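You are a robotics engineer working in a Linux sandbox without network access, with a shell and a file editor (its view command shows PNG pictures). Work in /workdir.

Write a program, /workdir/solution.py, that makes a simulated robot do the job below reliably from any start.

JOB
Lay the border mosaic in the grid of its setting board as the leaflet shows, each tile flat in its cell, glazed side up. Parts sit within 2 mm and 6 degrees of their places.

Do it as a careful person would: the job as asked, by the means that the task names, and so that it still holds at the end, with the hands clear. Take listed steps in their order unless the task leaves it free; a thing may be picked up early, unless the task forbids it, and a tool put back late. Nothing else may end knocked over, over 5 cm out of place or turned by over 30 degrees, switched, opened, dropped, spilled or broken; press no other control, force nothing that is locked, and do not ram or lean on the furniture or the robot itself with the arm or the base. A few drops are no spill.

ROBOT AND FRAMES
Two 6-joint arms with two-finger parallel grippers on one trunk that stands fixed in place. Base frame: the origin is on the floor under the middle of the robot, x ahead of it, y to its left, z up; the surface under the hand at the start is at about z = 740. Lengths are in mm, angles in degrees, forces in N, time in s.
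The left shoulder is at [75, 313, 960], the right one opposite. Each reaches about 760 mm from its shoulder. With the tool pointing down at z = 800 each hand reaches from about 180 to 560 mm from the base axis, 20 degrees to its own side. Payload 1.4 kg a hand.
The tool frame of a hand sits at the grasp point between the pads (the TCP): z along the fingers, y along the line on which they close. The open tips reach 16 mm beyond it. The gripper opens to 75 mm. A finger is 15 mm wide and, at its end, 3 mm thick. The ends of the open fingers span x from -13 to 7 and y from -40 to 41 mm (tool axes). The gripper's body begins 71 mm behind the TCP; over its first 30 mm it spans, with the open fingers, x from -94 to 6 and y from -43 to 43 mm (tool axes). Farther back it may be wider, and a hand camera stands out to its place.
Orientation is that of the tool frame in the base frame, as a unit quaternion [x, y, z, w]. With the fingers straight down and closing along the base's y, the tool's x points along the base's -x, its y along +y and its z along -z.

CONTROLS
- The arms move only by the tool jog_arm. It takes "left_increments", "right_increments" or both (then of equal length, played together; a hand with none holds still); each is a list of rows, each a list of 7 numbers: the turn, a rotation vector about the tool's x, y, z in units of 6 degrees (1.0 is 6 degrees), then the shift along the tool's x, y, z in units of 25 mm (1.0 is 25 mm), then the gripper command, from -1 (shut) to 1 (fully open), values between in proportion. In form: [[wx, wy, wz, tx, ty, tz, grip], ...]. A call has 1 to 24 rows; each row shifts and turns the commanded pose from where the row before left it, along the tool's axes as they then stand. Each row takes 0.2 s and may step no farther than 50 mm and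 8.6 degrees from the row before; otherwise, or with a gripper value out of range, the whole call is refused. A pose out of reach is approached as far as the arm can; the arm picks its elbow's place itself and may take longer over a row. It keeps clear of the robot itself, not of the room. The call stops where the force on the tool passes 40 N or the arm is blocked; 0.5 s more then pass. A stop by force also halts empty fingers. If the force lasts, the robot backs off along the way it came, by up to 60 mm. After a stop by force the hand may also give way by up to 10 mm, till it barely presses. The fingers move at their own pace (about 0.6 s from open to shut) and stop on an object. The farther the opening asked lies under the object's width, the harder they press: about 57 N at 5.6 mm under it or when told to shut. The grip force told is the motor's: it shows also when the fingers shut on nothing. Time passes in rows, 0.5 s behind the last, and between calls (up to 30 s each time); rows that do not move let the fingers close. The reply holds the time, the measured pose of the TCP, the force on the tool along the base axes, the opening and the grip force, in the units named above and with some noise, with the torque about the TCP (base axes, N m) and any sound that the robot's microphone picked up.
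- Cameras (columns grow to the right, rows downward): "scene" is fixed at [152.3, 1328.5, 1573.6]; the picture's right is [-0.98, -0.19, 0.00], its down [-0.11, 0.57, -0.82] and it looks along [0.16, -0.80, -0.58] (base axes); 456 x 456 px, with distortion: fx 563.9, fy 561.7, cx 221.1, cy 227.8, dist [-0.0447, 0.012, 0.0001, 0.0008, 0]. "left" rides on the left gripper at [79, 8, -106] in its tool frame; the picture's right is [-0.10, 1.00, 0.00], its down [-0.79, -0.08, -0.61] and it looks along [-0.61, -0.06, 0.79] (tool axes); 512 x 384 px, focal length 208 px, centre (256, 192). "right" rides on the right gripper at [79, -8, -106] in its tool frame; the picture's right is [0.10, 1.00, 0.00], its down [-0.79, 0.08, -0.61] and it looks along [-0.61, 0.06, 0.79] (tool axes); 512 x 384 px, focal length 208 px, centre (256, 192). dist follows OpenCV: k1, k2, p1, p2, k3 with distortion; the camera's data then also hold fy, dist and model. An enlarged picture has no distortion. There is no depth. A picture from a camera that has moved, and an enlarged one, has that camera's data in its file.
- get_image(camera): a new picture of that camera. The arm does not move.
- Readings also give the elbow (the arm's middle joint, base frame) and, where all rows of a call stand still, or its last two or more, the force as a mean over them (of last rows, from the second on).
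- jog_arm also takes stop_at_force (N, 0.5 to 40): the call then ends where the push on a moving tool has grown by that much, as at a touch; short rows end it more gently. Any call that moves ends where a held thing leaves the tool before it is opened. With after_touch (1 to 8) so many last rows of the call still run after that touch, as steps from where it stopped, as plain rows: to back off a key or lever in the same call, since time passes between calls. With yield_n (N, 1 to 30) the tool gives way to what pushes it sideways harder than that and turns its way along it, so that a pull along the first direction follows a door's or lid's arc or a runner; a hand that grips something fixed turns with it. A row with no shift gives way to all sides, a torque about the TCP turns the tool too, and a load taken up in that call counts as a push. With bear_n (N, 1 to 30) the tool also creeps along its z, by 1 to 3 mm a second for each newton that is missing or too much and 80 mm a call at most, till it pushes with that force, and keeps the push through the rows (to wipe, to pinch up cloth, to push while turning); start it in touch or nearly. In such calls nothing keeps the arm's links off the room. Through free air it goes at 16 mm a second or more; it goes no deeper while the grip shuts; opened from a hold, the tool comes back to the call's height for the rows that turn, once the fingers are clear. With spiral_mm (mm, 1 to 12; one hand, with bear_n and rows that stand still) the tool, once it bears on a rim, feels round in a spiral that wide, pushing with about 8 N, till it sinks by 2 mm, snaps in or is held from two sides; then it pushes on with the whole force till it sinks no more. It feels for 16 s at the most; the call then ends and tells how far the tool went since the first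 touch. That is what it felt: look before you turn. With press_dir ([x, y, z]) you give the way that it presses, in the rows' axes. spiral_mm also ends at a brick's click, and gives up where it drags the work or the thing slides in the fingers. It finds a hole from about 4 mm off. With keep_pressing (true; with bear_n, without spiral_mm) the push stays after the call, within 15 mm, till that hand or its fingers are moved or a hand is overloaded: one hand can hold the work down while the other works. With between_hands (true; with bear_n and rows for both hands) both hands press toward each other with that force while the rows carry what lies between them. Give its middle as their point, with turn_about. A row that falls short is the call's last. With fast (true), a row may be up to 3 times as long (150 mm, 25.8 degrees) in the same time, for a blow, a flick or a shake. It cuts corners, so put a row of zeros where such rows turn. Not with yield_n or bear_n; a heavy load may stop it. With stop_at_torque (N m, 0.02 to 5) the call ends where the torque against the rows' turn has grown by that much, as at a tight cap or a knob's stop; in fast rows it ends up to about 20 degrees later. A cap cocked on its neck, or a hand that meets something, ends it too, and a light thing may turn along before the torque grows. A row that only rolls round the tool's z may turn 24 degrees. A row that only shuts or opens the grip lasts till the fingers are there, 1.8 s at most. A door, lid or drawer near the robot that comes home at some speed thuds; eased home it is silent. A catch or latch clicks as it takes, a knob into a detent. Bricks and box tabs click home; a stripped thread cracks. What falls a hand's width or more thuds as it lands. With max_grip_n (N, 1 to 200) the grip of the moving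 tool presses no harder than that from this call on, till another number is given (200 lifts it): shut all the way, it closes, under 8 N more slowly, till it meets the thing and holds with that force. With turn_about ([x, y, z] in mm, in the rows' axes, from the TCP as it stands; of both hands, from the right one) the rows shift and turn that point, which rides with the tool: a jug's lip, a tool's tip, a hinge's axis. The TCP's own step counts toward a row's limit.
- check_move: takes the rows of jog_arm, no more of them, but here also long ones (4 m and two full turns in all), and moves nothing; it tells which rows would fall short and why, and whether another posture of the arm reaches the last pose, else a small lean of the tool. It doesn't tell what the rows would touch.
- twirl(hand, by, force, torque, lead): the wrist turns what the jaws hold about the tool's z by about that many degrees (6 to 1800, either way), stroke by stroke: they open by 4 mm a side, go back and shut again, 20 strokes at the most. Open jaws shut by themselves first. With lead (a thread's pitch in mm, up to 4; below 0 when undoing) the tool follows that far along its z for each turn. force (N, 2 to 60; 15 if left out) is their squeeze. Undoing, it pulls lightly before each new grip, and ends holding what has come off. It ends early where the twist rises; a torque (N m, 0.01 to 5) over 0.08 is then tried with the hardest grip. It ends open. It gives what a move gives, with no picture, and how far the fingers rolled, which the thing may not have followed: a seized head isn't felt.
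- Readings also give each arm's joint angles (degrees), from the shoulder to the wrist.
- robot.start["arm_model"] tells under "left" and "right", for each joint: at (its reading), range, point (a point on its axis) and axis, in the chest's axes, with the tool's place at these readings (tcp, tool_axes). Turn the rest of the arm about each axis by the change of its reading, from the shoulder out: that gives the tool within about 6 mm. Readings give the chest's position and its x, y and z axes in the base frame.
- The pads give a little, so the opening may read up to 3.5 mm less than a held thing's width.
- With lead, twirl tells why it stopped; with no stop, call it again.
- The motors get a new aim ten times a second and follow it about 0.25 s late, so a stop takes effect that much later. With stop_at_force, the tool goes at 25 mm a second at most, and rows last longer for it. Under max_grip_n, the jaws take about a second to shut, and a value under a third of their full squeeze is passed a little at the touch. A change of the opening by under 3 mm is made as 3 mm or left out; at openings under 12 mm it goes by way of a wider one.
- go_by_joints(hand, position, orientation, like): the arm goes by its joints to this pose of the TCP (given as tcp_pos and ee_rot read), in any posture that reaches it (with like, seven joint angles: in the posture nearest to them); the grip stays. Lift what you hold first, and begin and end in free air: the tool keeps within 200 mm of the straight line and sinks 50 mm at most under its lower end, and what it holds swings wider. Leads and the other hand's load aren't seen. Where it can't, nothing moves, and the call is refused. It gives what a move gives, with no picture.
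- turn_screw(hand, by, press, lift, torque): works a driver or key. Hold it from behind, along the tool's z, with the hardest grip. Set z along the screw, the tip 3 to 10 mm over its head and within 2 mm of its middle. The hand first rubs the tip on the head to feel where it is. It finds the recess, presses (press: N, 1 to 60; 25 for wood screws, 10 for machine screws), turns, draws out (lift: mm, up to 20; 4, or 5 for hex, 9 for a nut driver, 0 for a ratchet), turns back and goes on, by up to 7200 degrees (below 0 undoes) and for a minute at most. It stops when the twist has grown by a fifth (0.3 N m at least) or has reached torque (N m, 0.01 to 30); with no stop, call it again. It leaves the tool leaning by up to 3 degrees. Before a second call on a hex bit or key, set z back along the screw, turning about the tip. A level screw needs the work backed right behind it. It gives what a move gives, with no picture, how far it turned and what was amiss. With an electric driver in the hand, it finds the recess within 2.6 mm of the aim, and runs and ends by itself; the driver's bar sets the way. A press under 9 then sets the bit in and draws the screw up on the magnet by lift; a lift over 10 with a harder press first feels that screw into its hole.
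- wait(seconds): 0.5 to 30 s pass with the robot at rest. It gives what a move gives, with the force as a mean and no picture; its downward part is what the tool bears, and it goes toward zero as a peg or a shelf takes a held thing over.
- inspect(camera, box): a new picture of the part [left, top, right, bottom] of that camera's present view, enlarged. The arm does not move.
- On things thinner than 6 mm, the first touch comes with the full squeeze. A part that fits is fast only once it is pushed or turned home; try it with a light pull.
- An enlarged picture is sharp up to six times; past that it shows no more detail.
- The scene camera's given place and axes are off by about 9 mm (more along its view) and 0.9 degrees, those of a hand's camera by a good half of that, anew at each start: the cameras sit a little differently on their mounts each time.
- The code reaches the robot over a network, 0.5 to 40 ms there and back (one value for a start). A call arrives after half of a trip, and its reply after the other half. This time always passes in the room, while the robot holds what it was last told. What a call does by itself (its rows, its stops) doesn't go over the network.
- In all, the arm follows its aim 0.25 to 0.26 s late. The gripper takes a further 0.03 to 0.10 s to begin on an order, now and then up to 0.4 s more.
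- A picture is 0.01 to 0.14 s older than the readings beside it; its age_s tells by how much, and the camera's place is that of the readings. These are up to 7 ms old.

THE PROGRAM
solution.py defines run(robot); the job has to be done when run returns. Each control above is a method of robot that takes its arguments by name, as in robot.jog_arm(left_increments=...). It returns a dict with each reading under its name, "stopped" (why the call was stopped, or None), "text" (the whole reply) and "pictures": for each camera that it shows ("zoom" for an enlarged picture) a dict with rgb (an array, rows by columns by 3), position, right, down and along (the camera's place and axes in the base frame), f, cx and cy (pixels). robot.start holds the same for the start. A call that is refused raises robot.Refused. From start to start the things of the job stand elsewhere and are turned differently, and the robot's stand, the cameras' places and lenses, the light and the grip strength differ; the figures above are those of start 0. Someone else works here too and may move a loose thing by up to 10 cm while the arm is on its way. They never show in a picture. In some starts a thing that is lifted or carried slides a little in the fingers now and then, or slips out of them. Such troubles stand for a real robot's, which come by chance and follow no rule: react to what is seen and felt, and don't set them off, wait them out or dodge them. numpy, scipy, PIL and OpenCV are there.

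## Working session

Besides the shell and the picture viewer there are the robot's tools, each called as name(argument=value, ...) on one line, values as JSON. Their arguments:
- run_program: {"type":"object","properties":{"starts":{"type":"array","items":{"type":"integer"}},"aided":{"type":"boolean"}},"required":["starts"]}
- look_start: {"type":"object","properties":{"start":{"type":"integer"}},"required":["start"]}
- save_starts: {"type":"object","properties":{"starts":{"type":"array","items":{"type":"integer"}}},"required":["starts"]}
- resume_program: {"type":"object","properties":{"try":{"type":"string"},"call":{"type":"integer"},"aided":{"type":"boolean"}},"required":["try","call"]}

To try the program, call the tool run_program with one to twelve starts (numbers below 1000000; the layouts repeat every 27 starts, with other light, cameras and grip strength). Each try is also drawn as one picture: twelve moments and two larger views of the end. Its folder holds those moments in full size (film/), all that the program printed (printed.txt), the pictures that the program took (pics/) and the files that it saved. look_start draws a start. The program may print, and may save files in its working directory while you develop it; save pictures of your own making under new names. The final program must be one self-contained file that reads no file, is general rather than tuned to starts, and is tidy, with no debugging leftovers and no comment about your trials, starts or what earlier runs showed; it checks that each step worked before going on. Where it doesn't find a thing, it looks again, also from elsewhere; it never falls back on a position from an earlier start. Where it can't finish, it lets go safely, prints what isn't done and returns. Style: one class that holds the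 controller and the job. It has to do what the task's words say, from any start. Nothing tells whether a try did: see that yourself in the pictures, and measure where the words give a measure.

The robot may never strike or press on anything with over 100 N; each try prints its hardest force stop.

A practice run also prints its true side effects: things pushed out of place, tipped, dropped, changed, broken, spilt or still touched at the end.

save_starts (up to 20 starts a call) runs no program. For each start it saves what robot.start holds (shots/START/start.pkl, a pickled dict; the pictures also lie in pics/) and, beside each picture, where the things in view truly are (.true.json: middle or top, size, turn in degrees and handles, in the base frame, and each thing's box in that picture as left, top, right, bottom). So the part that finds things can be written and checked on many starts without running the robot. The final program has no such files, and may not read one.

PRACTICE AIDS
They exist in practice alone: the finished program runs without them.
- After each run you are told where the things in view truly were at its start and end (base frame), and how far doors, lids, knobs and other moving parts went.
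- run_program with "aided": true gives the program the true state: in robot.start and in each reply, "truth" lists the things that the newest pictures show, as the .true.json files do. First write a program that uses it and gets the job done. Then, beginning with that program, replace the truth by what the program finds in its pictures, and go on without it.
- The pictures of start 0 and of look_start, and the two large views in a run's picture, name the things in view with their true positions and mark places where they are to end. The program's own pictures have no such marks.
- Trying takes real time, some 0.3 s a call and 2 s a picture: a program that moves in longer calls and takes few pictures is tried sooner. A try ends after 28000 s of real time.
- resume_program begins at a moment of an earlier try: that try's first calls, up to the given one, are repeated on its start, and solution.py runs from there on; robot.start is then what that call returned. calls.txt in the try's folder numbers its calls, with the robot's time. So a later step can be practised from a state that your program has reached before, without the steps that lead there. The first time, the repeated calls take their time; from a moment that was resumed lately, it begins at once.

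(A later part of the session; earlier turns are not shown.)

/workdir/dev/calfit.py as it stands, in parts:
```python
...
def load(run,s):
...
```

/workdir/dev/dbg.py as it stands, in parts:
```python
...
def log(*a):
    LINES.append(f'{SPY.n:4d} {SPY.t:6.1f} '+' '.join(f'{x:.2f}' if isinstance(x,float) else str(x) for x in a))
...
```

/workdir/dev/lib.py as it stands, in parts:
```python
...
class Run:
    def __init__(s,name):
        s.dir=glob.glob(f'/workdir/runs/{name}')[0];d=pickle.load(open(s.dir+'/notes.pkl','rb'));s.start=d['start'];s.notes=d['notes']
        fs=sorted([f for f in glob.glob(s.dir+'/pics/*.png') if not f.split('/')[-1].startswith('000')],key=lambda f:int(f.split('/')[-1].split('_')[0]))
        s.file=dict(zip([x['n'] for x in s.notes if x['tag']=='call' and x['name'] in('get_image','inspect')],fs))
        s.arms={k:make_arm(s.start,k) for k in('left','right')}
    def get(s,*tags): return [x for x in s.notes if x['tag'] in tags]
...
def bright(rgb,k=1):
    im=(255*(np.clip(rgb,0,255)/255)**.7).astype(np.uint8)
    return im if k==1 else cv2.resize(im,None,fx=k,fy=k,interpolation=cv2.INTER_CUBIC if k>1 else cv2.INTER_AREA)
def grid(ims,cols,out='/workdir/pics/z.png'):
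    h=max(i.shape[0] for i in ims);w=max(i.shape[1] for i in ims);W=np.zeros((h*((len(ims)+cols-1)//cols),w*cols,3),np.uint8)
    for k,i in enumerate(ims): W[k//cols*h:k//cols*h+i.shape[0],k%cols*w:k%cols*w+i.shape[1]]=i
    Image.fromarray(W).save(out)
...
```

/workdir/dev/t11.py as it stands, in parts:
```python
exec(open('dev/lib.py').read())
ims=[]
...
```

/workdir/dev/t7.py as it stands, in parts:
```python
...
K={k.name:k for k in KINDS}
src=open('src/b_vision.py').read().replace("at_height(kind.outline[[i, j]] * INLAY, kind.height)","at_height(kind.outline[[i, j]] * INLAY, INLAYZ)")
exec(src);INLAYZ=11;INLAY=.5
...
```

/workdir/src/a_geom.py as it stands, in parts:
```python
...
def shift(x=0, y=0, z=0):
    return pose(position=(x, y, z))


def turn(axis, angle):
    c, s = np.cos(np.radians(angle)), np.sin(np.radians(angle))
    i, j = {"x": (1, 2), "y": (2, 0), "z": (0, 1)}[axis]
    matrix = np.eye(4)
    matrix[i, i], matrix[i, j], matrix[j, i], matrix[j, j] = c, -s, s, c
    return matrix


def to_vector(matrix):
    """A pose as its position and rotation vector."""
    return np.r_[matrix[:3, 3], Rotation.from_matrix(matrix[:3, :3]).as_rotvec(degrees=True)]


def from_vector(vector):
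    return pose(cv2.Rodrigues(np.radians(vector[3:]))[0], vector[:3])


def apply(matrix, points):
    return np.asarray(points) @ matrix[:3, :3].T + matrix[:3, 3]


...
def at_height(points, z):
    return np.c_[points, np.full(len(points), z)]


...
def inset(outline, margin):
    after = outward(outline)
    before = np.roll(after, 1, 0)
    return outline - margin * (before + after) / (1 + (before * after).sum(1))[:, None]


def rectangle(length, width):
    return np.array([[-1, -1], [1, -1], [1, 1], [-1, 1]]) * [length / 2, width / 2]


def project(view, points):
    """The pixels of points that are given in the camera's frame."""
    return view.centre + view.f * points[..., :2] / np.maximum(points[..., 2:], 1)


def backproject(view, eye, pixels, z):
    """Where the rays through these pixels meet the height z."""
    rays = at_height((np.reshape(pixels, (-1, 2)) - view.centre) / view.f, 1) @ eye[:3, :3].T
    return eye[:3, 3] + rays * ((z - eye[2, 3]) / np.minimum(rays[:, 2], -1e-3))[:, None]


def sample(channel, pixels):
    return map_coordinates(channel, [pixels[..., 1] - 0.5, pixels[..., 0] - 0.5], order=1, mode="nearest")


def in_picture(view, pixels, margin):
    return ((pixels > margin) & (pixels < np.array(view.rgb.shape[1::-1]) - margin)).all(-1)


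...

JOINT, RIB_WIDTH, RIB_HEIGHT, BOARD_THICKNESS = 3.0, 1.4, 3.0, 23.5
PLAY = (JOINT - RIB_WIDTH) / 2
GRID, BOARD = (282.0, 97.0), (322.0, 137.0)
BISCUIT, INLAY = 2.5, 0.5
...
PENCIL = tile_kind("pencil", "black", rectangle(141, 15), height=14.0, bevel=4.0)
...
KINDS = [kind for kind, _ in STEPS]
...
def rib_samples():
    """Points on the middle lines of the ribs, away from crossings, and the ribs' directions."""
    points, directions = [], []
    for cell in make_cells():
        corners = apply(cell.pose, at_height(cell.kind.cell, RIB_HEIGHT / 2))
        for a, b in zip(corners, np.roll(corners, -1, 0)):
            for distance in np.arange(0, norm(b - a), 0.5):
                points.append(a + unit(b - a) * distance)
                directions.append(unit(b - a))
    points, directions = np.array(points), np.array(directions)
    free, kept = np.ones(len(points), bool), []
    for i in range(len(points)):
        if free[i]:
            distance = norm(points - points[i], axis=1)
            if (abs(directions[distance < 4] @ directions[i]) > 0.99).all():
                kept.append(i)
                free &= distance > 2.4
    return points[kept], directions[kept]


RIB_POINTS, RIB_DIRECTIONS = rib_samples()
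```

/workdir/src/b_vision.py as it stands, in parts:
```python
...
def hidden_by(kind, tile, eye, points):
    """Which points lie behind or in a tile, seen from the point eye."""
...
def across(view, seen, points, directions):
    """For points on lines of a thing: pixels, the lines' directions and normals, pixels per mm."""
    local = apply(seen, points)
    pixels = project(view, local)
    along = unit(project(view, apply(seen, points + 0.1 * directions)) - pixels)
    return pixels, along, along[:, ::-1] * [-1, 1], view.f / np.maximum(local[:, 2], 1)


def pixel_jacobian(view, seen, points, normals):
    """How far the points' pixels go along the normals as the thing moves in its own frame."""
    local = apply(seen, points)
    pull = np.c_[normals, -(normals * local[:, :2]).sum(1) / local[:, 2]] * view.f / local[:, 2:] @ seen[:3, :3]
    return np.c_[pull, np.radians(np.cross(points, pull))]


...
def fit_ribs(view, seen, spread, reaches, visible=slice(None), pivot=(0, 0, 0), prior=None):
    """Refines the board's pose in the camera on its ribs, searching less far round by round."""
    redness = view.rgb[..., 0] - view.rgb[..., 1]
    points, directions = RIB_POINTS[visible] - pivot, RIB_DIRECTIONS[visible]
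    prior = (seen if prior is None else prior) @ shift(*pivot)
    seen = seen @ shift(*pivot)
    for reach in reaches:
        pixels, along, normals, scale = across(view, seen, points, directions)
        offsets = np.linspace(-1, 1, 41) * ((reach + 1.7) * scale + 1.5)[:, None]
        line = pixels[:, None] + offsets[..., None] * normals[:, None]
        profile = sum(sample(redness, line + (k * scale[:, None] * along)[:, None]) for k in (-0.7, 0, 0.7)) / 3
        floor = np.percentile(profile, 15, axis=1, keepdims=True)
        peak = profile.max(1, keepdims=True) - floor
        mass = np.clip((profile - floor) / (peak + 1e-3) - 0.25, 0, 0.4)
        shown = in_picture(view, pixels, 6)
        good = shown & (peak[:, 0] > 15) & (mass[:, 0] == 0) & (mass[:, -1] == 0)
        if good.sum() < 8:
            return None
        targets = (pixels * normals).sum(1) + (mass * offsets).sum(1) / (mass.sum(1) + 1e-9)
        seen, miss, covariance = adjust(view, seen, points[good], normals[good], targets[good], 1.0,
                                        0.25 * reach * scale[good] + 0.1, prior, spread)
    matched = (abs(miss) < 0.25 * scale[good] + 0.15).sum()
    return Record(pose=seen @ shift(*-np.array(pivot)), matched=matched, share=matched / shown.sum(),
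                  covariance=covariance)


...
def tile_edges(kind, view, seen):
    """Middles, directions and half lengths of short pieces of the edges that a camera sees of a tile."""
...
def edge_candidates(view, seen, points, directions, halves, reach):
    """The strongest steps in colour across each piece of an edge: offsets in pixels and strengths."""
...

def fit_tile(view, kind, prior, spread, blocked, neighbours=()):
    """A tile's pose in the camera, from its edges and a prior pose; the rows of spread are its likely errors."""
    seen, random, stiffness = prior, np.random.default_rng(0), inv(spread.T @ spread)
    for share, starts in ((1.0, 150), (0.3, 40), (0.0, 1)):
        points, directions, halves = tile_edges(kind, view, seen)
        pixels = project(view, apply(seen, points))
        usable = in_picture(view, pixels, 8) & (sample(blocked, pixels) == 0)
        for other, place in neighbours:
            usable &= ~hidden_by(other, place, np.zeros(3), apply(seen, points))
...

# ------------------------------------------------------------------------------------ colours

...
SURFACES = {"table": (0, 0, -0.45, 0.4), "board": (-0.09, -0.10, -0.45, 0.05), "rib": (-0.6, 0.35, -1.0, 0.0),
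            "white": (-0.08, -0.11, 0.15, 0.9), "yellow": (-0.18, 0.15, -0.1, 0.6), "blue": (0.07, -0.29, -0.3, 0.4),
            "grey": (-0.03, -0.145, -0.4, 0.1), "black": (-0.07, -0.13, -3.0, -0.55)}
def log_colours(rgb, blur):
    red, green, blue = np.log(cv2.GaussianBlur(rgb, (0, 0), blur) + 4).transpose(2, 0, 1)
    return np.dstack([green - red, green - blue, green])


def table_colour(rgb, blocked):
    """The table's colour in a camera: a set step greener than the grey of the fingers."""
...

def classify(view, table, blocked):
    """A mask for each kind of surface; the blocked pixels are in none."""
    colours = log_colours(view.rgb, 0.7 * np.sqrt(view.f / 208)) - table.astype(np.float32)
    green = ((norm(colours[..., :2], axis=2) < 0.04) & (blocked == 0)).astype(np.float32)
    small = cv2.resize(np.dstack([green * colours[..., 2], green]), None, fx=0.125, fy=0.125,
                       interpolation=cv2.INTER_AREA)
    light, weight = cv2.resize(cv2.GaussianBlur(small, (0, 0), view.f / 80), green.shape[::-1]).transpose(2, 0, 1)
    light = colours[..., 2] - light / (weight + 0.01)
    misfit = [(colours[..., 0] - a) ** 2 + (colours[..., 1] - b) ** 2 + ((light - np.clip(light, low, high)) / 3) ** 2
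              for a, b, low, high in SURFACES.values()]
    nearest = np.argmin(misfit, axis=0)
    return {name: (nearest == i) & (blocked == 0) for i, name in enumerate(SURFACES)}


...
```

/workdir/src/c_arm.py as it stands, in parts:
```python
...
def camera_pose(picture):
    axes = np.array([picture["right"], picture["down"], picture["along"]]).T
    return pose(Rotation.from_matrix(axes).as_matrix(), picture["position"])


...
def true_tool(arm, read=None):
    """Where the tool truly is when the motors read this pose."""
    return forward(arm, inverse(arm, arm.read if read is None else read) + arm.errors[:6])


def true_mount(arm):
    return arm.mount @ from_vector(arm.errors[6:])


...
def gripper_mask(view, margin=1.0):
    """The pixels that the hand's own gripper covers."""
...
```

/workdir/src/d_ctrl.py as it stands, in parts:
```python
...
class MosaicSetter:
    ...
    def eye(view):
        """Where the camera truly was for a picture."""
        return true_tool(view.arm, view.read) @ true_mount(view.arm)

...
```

View /workdir/pics/z.png

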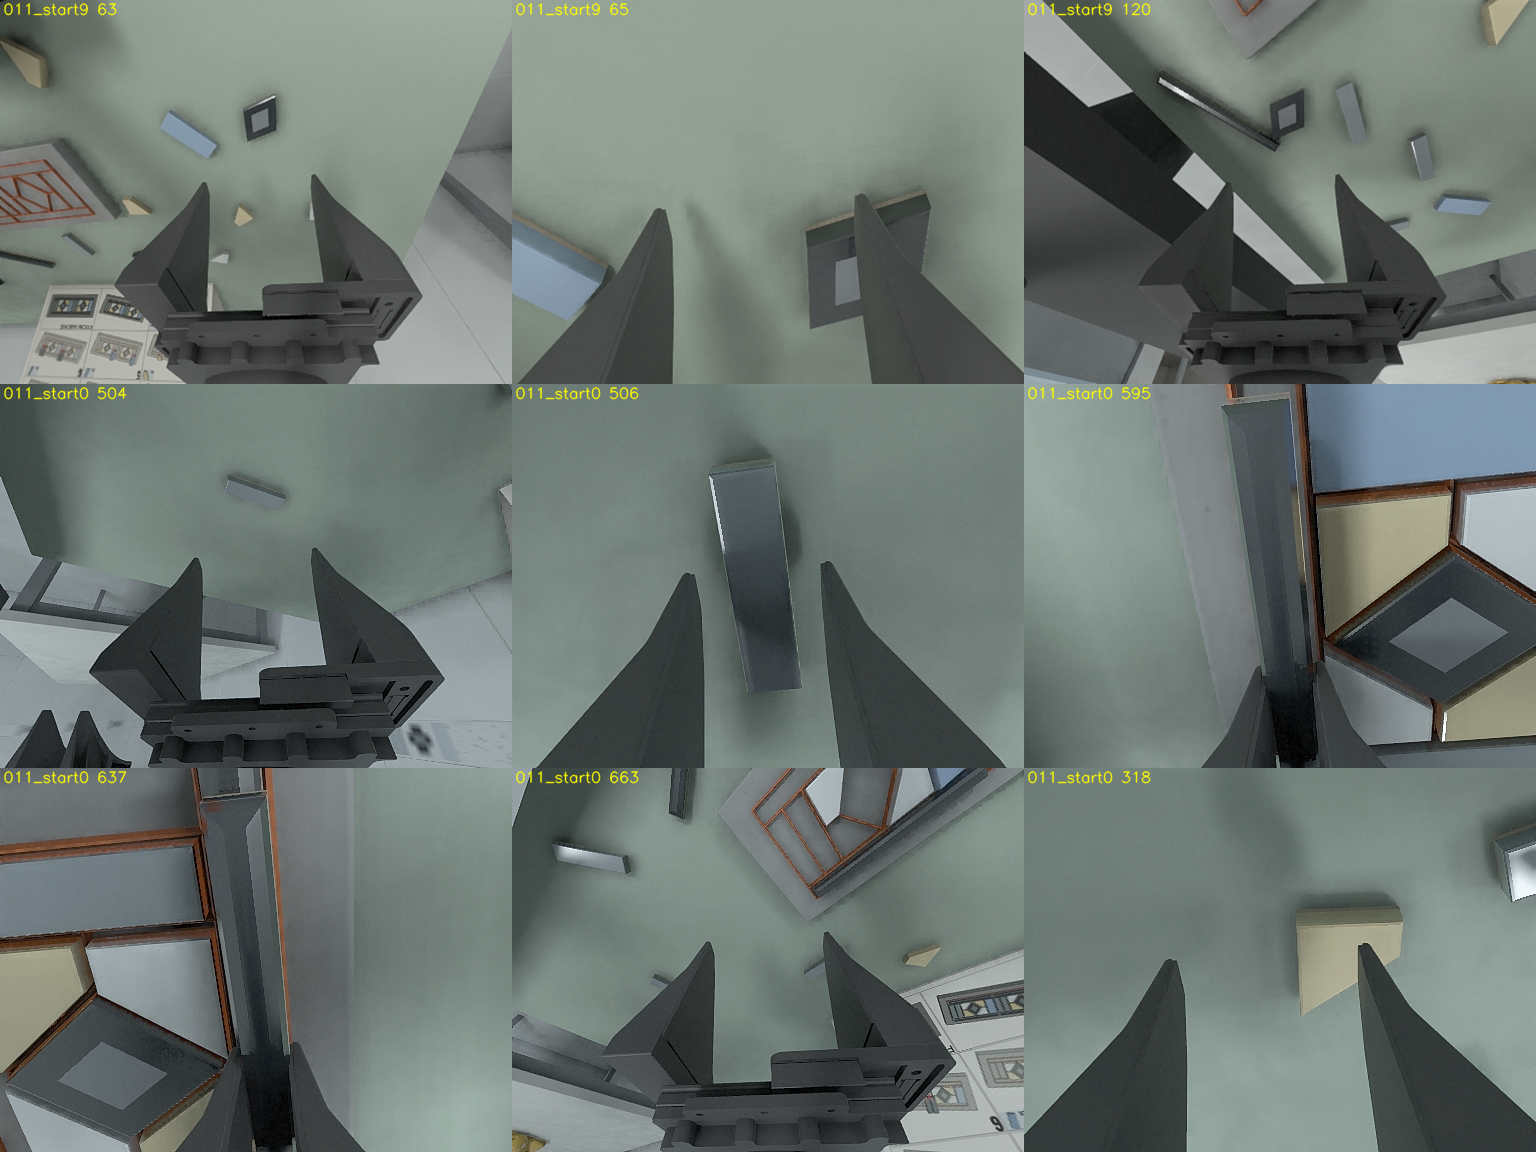

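```bash
cd /workdir; grep -ho '"tilt": [0-9.-]*' shots/*/pics/*.true.json | sort | uniq -c; grep -ho '"name": "[a-z ]*"' shots/*/pics/*.true.json | sort | uniq -c; cp -r src /tmp/src_011
python3 - <<'E'
s=open('src/a_geom.py').read()
s=s.replace('''JOINT, RIB_WIDTH, RIB_HEIGHT, BOARD_THICKNESS = 3.0, 1.4, 3.0, 23.5
PLAY = (JOINT - RIB_WIDTH) / 2
''','''JOINT, RIB_WIDTH, RIB_CREST, RIB_HEIGHT, BOARD_THICKNESS = 3.0, 2.0, 0.7, 4.0, 22.0
''')
s=s.replace("corners = apply(cell.pose, at_height(cell.kind.cell, RIB_HEIGHT / 2))","corners = apply(cell.pose, at_height(cell.kind.cell, RIB_HEIGHT / 4))")
open('src/a_geom.py','w').write(s)
s=open('src/b_vision.py').read()
s=s.replace('''    points, directions = RIB_POINTS[visible] - pivot, RIB_DIRECTIONS[visible]
''','''    points, directions = RIB_POINTS[visible], RIB_DIRECTIONS[visible]
    sight = inv(seen)[:3, 3] - points
    steepness = sight[:, 2] / (abs(np.cross(directions, sight)[:, 2]) + 1e-6)
    middle = np.maximum(RIB_HEIGHT / 2 - (RIB_WIDTH - RIB_CREST) / 4 * steepness, RIB_HEIGHT / 4)
    points = np.c_[points[:, :2], middle] - pivot
''').replace("(reach + 1.7) * scale","(reach + 2.0) * scale")
a=s.index("def fit_tile(");b=s.index("# ------------------------------------------------------------------------------------ colours")
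s=s[:a]+'''def edge_evidence(view, kind, tile, spread, neighbours, floor):
    """For the edges of a tile in one view: how they move with its pose, and the steps in colour near them."""
    seen = inv(view.eye) @ tile
    points, directions, halves = tile_edges(kind, view, seen)
    pixels, places = project(view, apply(seen, points)), apply(tile, points)
    usable = in_picture(view, pixels, 8) & (sample(view.blocked, pixels) == 0) & (places[:, 2] > floor)
    for other, place in neighbours:
        usable &= ~hidden_by(other, place, view.eye[:3, 3], places)
    if not usable.any():
        return None
    points, directions, halves = points[usable], directions[usable], halves[usable]
    _, _, normals, scale = across(view, seen, points, directions)
    jacobian = pixel_jacobian(view, seen, points, normals)
    reach = 0.6 + 2.2 * (norm(jacobian @ spread.T, axis=1) / scale).max()
    return jacobian, scale, *edge_candidates(view, seen, points, directions, halves, reach)


def likely_errors(tile, frame, sizes):
    """Shifts along and turns about the axes of a frame, as rows in the tile's own frame."""
    return np.diag(sizes) @ np.kron(np.eye(2), frame[:3, :3].T @ tile[:3, :3])


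def fit_tile(views, kind, prior, spread, neighbours=(), floor=-np.inf):
    """A tile's pose from its edges above the floor in some views; the rows of spread are the prior's errors."""
    tile, random, stiffness = prior, np.random.default_rng(0), inv(spread.T @ spread)
    for share, starts in ((1.0, 200), (0.4, 60), (0.1, 10), (0.0, 1)):
        evidence = list(filter(None, (edge_evidence(view, kind, tile, share * spread, neighbours, floor)
                                      for view in views)))
        if sum(len(part[0]) for part in evidence) < 8:
            return Record(pose=prior, score=0)
        jacobian, scale, places, strength = map(np.concatenate, zip(*evidence))
        home = to_vector(inv(tile) @ prior)
        trials = random.normal(size=(starts, len(spread))) @ spread * share * np.linspace(0, 1.2, starts)[:, None]
        for blur in np.geomspace(0.14 + 0.5 * share, 0.12, 8):
            noise = np.hypot(blur * scale, 0.3)
            miss = places - (trials @ jacobian.T)[..., None]
            match = strength * np.exp(-0.5 * (miss / noise[:, None]) ** 2)
            weight = match / (match.sum(2, keepdims=True) + 0.25) / noise[:, None] ** 2
            system = np.einsum("sn,ni,nj->sij", weight.sum(2), jacobian, jacobian, optimize=True) + stiffness
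            pull = (weight * miss).sum(2) @ jacobian + (home - trials) @ stiffness
            trials = trials + np.linalg.solve(system, pull[..., None])[..., 0]
        support = match.max(2).sum(1)
        best = (support - 0.5 * ((trials - home) @ stiffness * (trials - home)).sum(1)).argmax()
        tile = tile @ from_vector(trials[best])
    return Record(pose=tile, score=support[best] / len(scale))


'''+s[b:]
a=s.index("def classify(")
s=s[:a]+'''def classify(view, table):
    """A mask for each kind of surface; the gripper's pixels are in none."""
    colours = log_colours(view.rgb, 0.7 * np.sqrt(view.f / 208)) - table.astype(np.float32)
    green = ((norm(colours[..., :2], axis=2) < 0.04) & (view.blocked == 0)).astype(np.float32)
    small = cv2.resize(np.dstack([green * colours[..., 2], green]), None, fx=0.125, fy=0.125,
                       interpolation=cv2.INTER_AREA)
    light, weight = cv2.resize(cv2.GaussianBlur(small, (0, 0), view.f / 80), green.shape[::-1]).transpose(2, 0, 1)
    light = colours[..., 2] - light / (weight + 0.01)
    misfit = [(colours[..., 0] - a) ** 2 + (colours[..., 1] - b) ** 2 + ((light - np.clip(light, low, high)) / 3) ** 2
              for a, b, low, high in SURFACES.values()]
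    nearest = np.argmin(misfit, axis=0)
    return {name: (nearest == i) & (view.blocked == 0) for i, name in enumerate(SURFACES)}


def silhouette(view, points):
    """The pixels that the hull of some points covers."""
    mask = np.zeros(view.rgb.shape[:2], np.uint8)
    local = apply(inv(view.eye), points)
    if (local[:, 2] > 10).sum() > 2:
        cv2.fillConvexPoly(mask, cv2.convexHull(np.int32(project(view, local[local[:, 2] > 10]))), 1)
    return mask > 0


def from_above(view, image, origin, size, step):
    """An image as seen from straight above, on a raster that starts at the frame origin."""
    lens = np.array([[view.f, 0, view.centre[0] - 0.5], [0, view.f, view.centre[1] - 0.5], [0, 0, 1]])
    warp = lens @ (inv(view.eye) @ origin)[:3, [0, 1, 3]] * [step, step, 1]
    flat = cv2.warpPerspective(image.astype(np.float32), warp, size, flags=cv2.INTER_LINEAR | cv2.WARP_INVERSE_MAP)
    return flat * (warp[2, 0] * np.arange(size[0]) + warp[2, 1] * np.arange(size[1])[:, None] + warp[2, 2] > 0)


def match_tile(view, evidence, colour, kind, near, reach):
    """The flat pose within reach of the point near in which a tile best fits the evidence.

    That is 1 where a pixel shows a thing, -1 where it shows the ground, and 0 where it tells nothing.
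    """
    step = 1.5
    half = int((kind.radius + 18) / step)
    middle = half + int(reach / step)
    origin, size = shift(*near) @ shift(-middle * step, -middle * step, kind.height), (2 * middle + 1,) * 2
    evidence, colour = (from_above(view, image, origin, size, step) for image in (evidence, colour))
    ray = near - view.eye[:3, 3]
    foot = ray[:2] * kind.height / ray[2] * 0.8

    def stamp(points):
        image = np.zeros((2 * half + 1,) * 2, np.uint8)
        hull = cv2.convexHull(np.int32((points / step + half) * 16))
        return cv2.fillConvexPoly(image, hull, 1, shift=4).astype(np.float32)

    best = Record(score=-2)
    for angle in np.arange(0, 360 / len(kind.turns), 150 / kind.radius):
        top = kind.outline @ turn("z", -angle)[:2, :2]
        face, whole = stamp(inset(top, 1.5 + (kind is PENCIL))), stamp(np.r_[top, top + foot])
        ring = cv2.dilate(whole, np.ones((7, 7))) - whole
        scores = cv2.matchTemplate(evidence, face / face.sum() - ring / ring.sum(), cv2.TM_CCORR) / 2
        row, column = np.unravel_index(scores.argmax(), scores.shape)
        if scores.max() > best.score:
            place = apply(origin, [(column + half) * step, (row + half) * step, -kind.height])
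            share = (colour[row:row + 2 * half + 1, column:column + 2 * half + 1] * face).sum() / face.sum()
            best = Record(kind=kind, score=scores.max(), pose=shift(*place) @ turn("z", angle), colour=share)
    return best


def overlap(first, second):
    """The area that two tiles share, seen from above."""
    outlines = [apply(tile.pose, tile.kind.rings[0])[:, :2].astype(np.float32) for tile in (first, second)]
    return cv2.intersectConvexConvex(*outlines)[0]


def find_tiles(view, masks, ignored, z):
    """The tiles that lie flat on the table at height z and show whole in a picture."""
    things = ~masks["table"] & (view.blocked == 0) & ~ignored
    evidence = things.astype(np.float32) - masks["table"]
    count, labels = cv2.connectedComponents(things.astype(np.uint8))
    found = []
    for label in np.flatnonzero(np.bincount(labels.ravel(), minlength=count)[1:] > 20) + 1:
        rows, columns = np.nonzero(labels == label)
        points = backproject(view, view.eye, np.c_[columns, rows] + 0.5, z + 8)
        middle = np.r_[points[:, :2].mean(0), z]
        distance, extent = norm(middle - view.eye[:3, 3]), norm(points - middle, axis=1).max()
        if distance > 1.9 * (view.eye[2, 3] - z) or not 15 < extent < 150:
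            continue
        for kind in KINDS:
            if extent > 0.6 * kind.radius and masks[kind.colour][rows, columns].mean() > 0.1:
                tile = match_tile(view, evidence, masks[kind.colour], kind, middle, max(extent - kind.radius, 0) + 12)
                tile.range = distance
                if tile.score > 0.7 and tile.colour > 0.25 and whole_in_view(view, tile):
                    found.append(tile)
    kept = []
    for tile in sorted(found, key=lambda tile: -tile.score - 0.3 * tile.colour):
        if all(overlap(tile, other) < 100 for other in kept):
            kept.append(tile)
    return kept


def whole_in_view(view, tile):
    rim = inset(tile.kind.outline, -5)
    rim = np.linspace(rim, np.roll(rim, 1, 0), 5).reshape(-1, 2)
    pixels = project(view, apply(inv(view.eye) @ tile.pose, at_height(rim, 6)))
    return in_picture(view, pixels, 1).all() and not sample(view.blocked, pixels).any()
'''
open('src/b_vision.py','w').write(s)
E
cat > dev/t12.py <<'E'
exec(open('dev/lib.py').read())
R=Run(sys.argv[1]);m=R.get('map')[0]
for a,e in zip(R.arms.values(),m['errors']): a.errors=e
calls={x['n']:x for x in R.get('call')}
cal=int(open(R.dir+'/log.txt').readline().split()[0])
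ims=[];tc={}
for n,f in R.file.items():
    c=calls[n]
    if c['name']!='get_image' or n<=cal or n>int(sys.argv[2]): continue
    side=c['args']['camera'];a=R.arms[side];j=json.load(open(f[:-4]+'.json'))
    v=Record(arm=a,rgb=np.array(Image.open(f).convert('RGB')).astype(np.float32),f=j['f'],centre=np.array([j['cx'],j['cy']]),width=c['reply'][side+'_width'])
    v.eye=true_tool(a,camera_pose(j)@inv(a.mount))@true_mount(a);v.blocked=gripper_mask(v,2)
    if side not in tc: tc[side]=table_colour(v.rgb,v.blocked)
    masks=classify(v,tc[side]);B=m['board']
    rim=rectangle(BOARD[0]+8,BOARD[1]+8);rim=np.linspace(rim,np.roll(rim,1,0),12).reshape(-1,2)
    ign=silhouette(v,apply(B,np.r_[at_height(rim,2),at_height(rim,-22)]))
    t0=time.time();T=find_tiles(v,masks,ign,B[2,3]-22)
    im=bright(v.rgb)
    for t in T:
        p=project(v,apply(inv(v.eye)@t.pose,t.kind.rings[2]));cv2.polylines(im,[np.int32(p)],True,(255,0,0),1)
        cv2.putText(im,f'{t.kind.name[:2]}{t.score*100:.0f}/{t.colour*100:.0f}',tuple(np.int32(p.max(0))),0,.35,(255,255,0),1)
    ims.append(label(im,f'{n} {side} {time.time()-t0:.1f}s'))
print(len(ims));grid(ims[-12:] if len(sys.argv)>3 else ims[:12],4)
E
python3 dev/t12.py 011_start9 130
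```

```text
    672 "tilt": 0
    255 "name": "corner tile"
     84 "name": "lozenge tile"
    165 "name": "narrow bar tile"
     87 "name": "pencil tile"
     81 "name": "wide bar tile"Traceback (most recent call last):
  File "/workdir/dev/t12.py", line 11, in <module>
    v=Record(arm=a,rgb=np.array(Image.open(f).convert('RGB')).astype(np.float32),f=j['f'],centre=np.array([j['cx'],j['cy']]),width=c['reply'][side+'_width'])
                                                                                                                                   ~~~~~~~~~~^^^^^^^^^^^^^^^
KeyError: 'right_width'
```

View /workdir/pics/z.png

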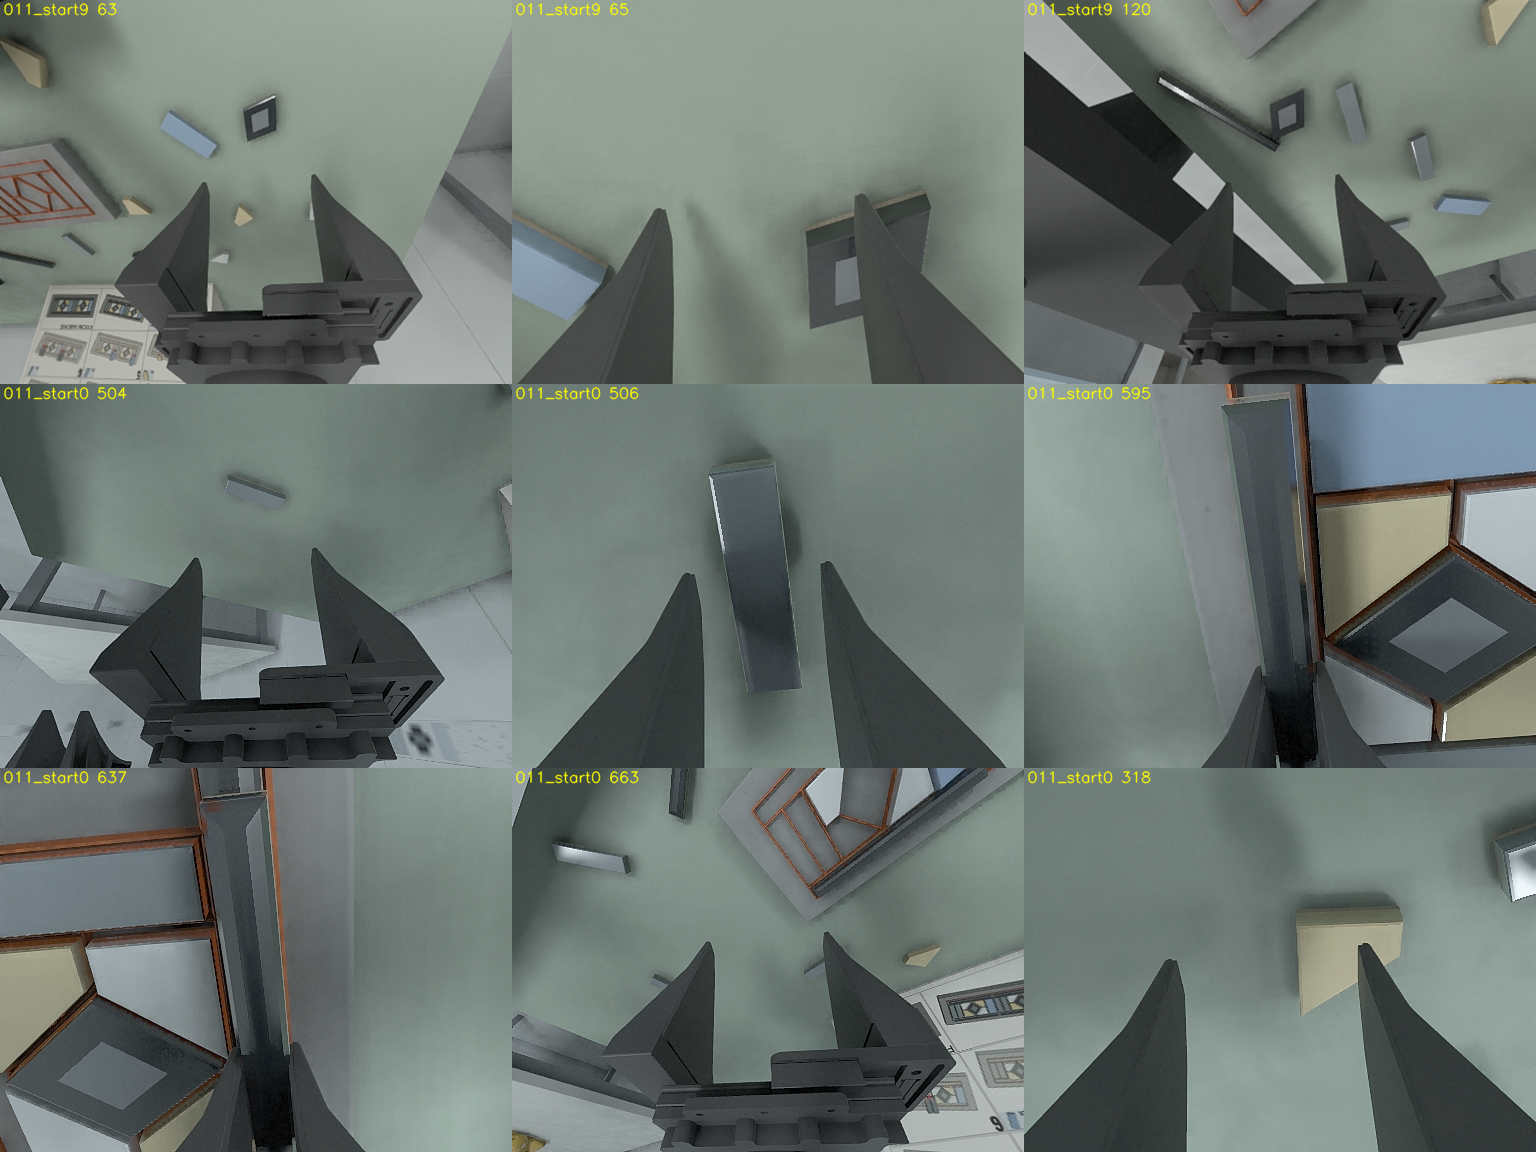

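```bash
cd /workdir; sed -i "s/width=c\['reply'\]\[side+'_width'\]/width=75/" dev/t12.py; python3 dev/t12.py 011_start9 130 1
```

```text
17
```

View /workdir/pics/z.png

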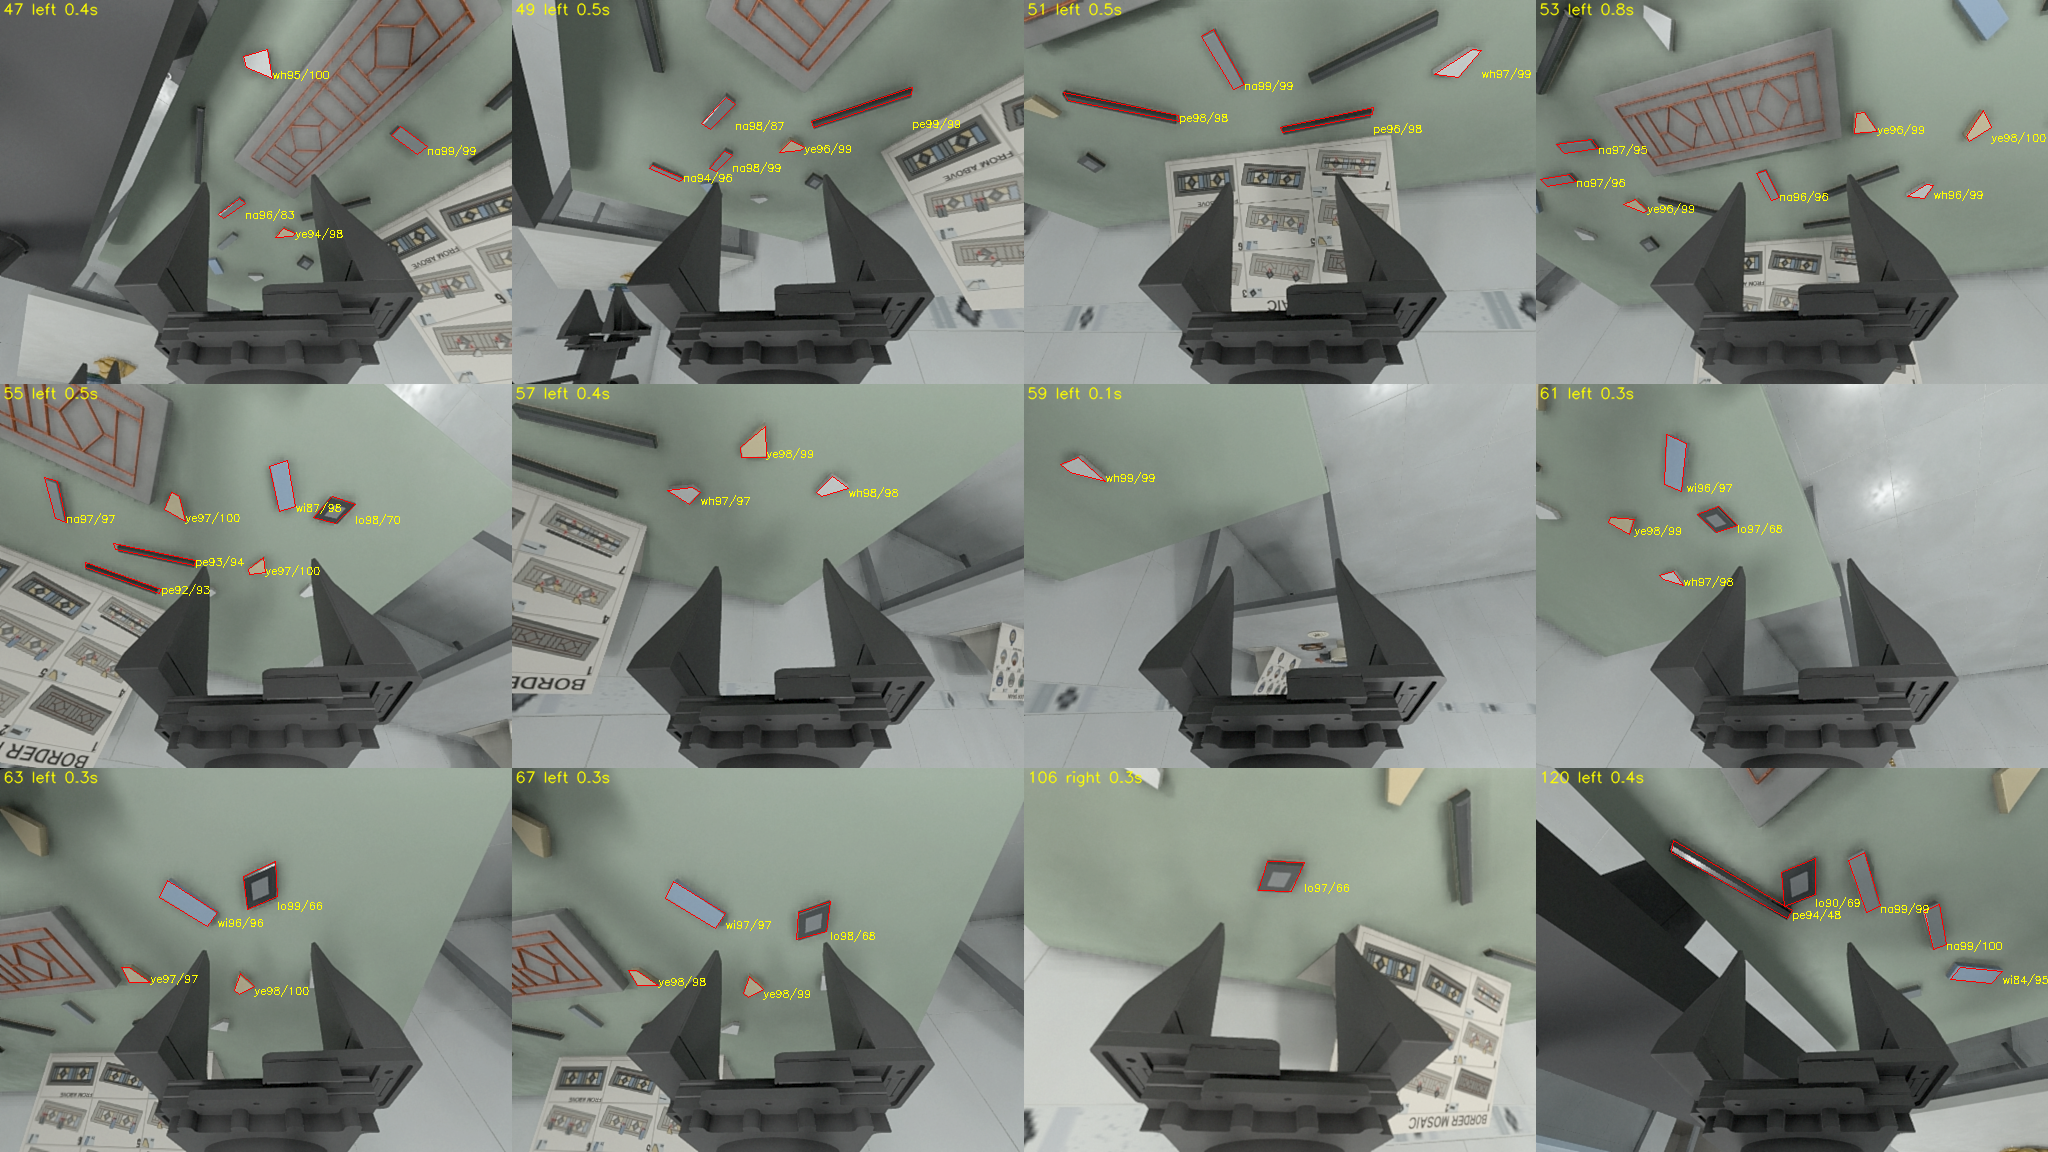

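```bash
cd /workdir; python3 - <<'E'
s=open('src/b_vision.py').read()
s=s.replace('''                tile.range = distance
                if tile.score > 0.7 and tile.colour > 0.25 and whole_in_view(view, tile):
''','''                shown = share_in_view(view, tile)
                tile.range = distance * (1 if shown == 1 else 2)
                if tile.score > 0.72 and tile.colour > 0.25 and shown > 0.7:
''')
s=s.replace('''def whole_in_view(view, tile):
    rim = inset(tile.kind.outline, -5)
''','''def share_in_view(view, tile):
    """How much of the rim of a tile a picture shows."""
    rim = inset(tile.kind.outline, -4)
''').replace("    return in_picture(view, pixels, 1).all() and not sample(view.blocked, pixels).any()","    return (in_picture(view, pixels, 1) & (sample(view.blocked, pixels) == 0)).mean()")
s=s.replace("and show whole in a picture.","and show nearly whole in a picture.")
open('src/b_vision.py','w').write(s)
E
sed -i "s/^    im=bright(v.rgb)/    im=bright(v.rgb) if len(sys.argv)<5 else paint(masks)/" dev/t12.py;  python3 dev/t12.py 011_start9 130 1 1
```

```text
17
```

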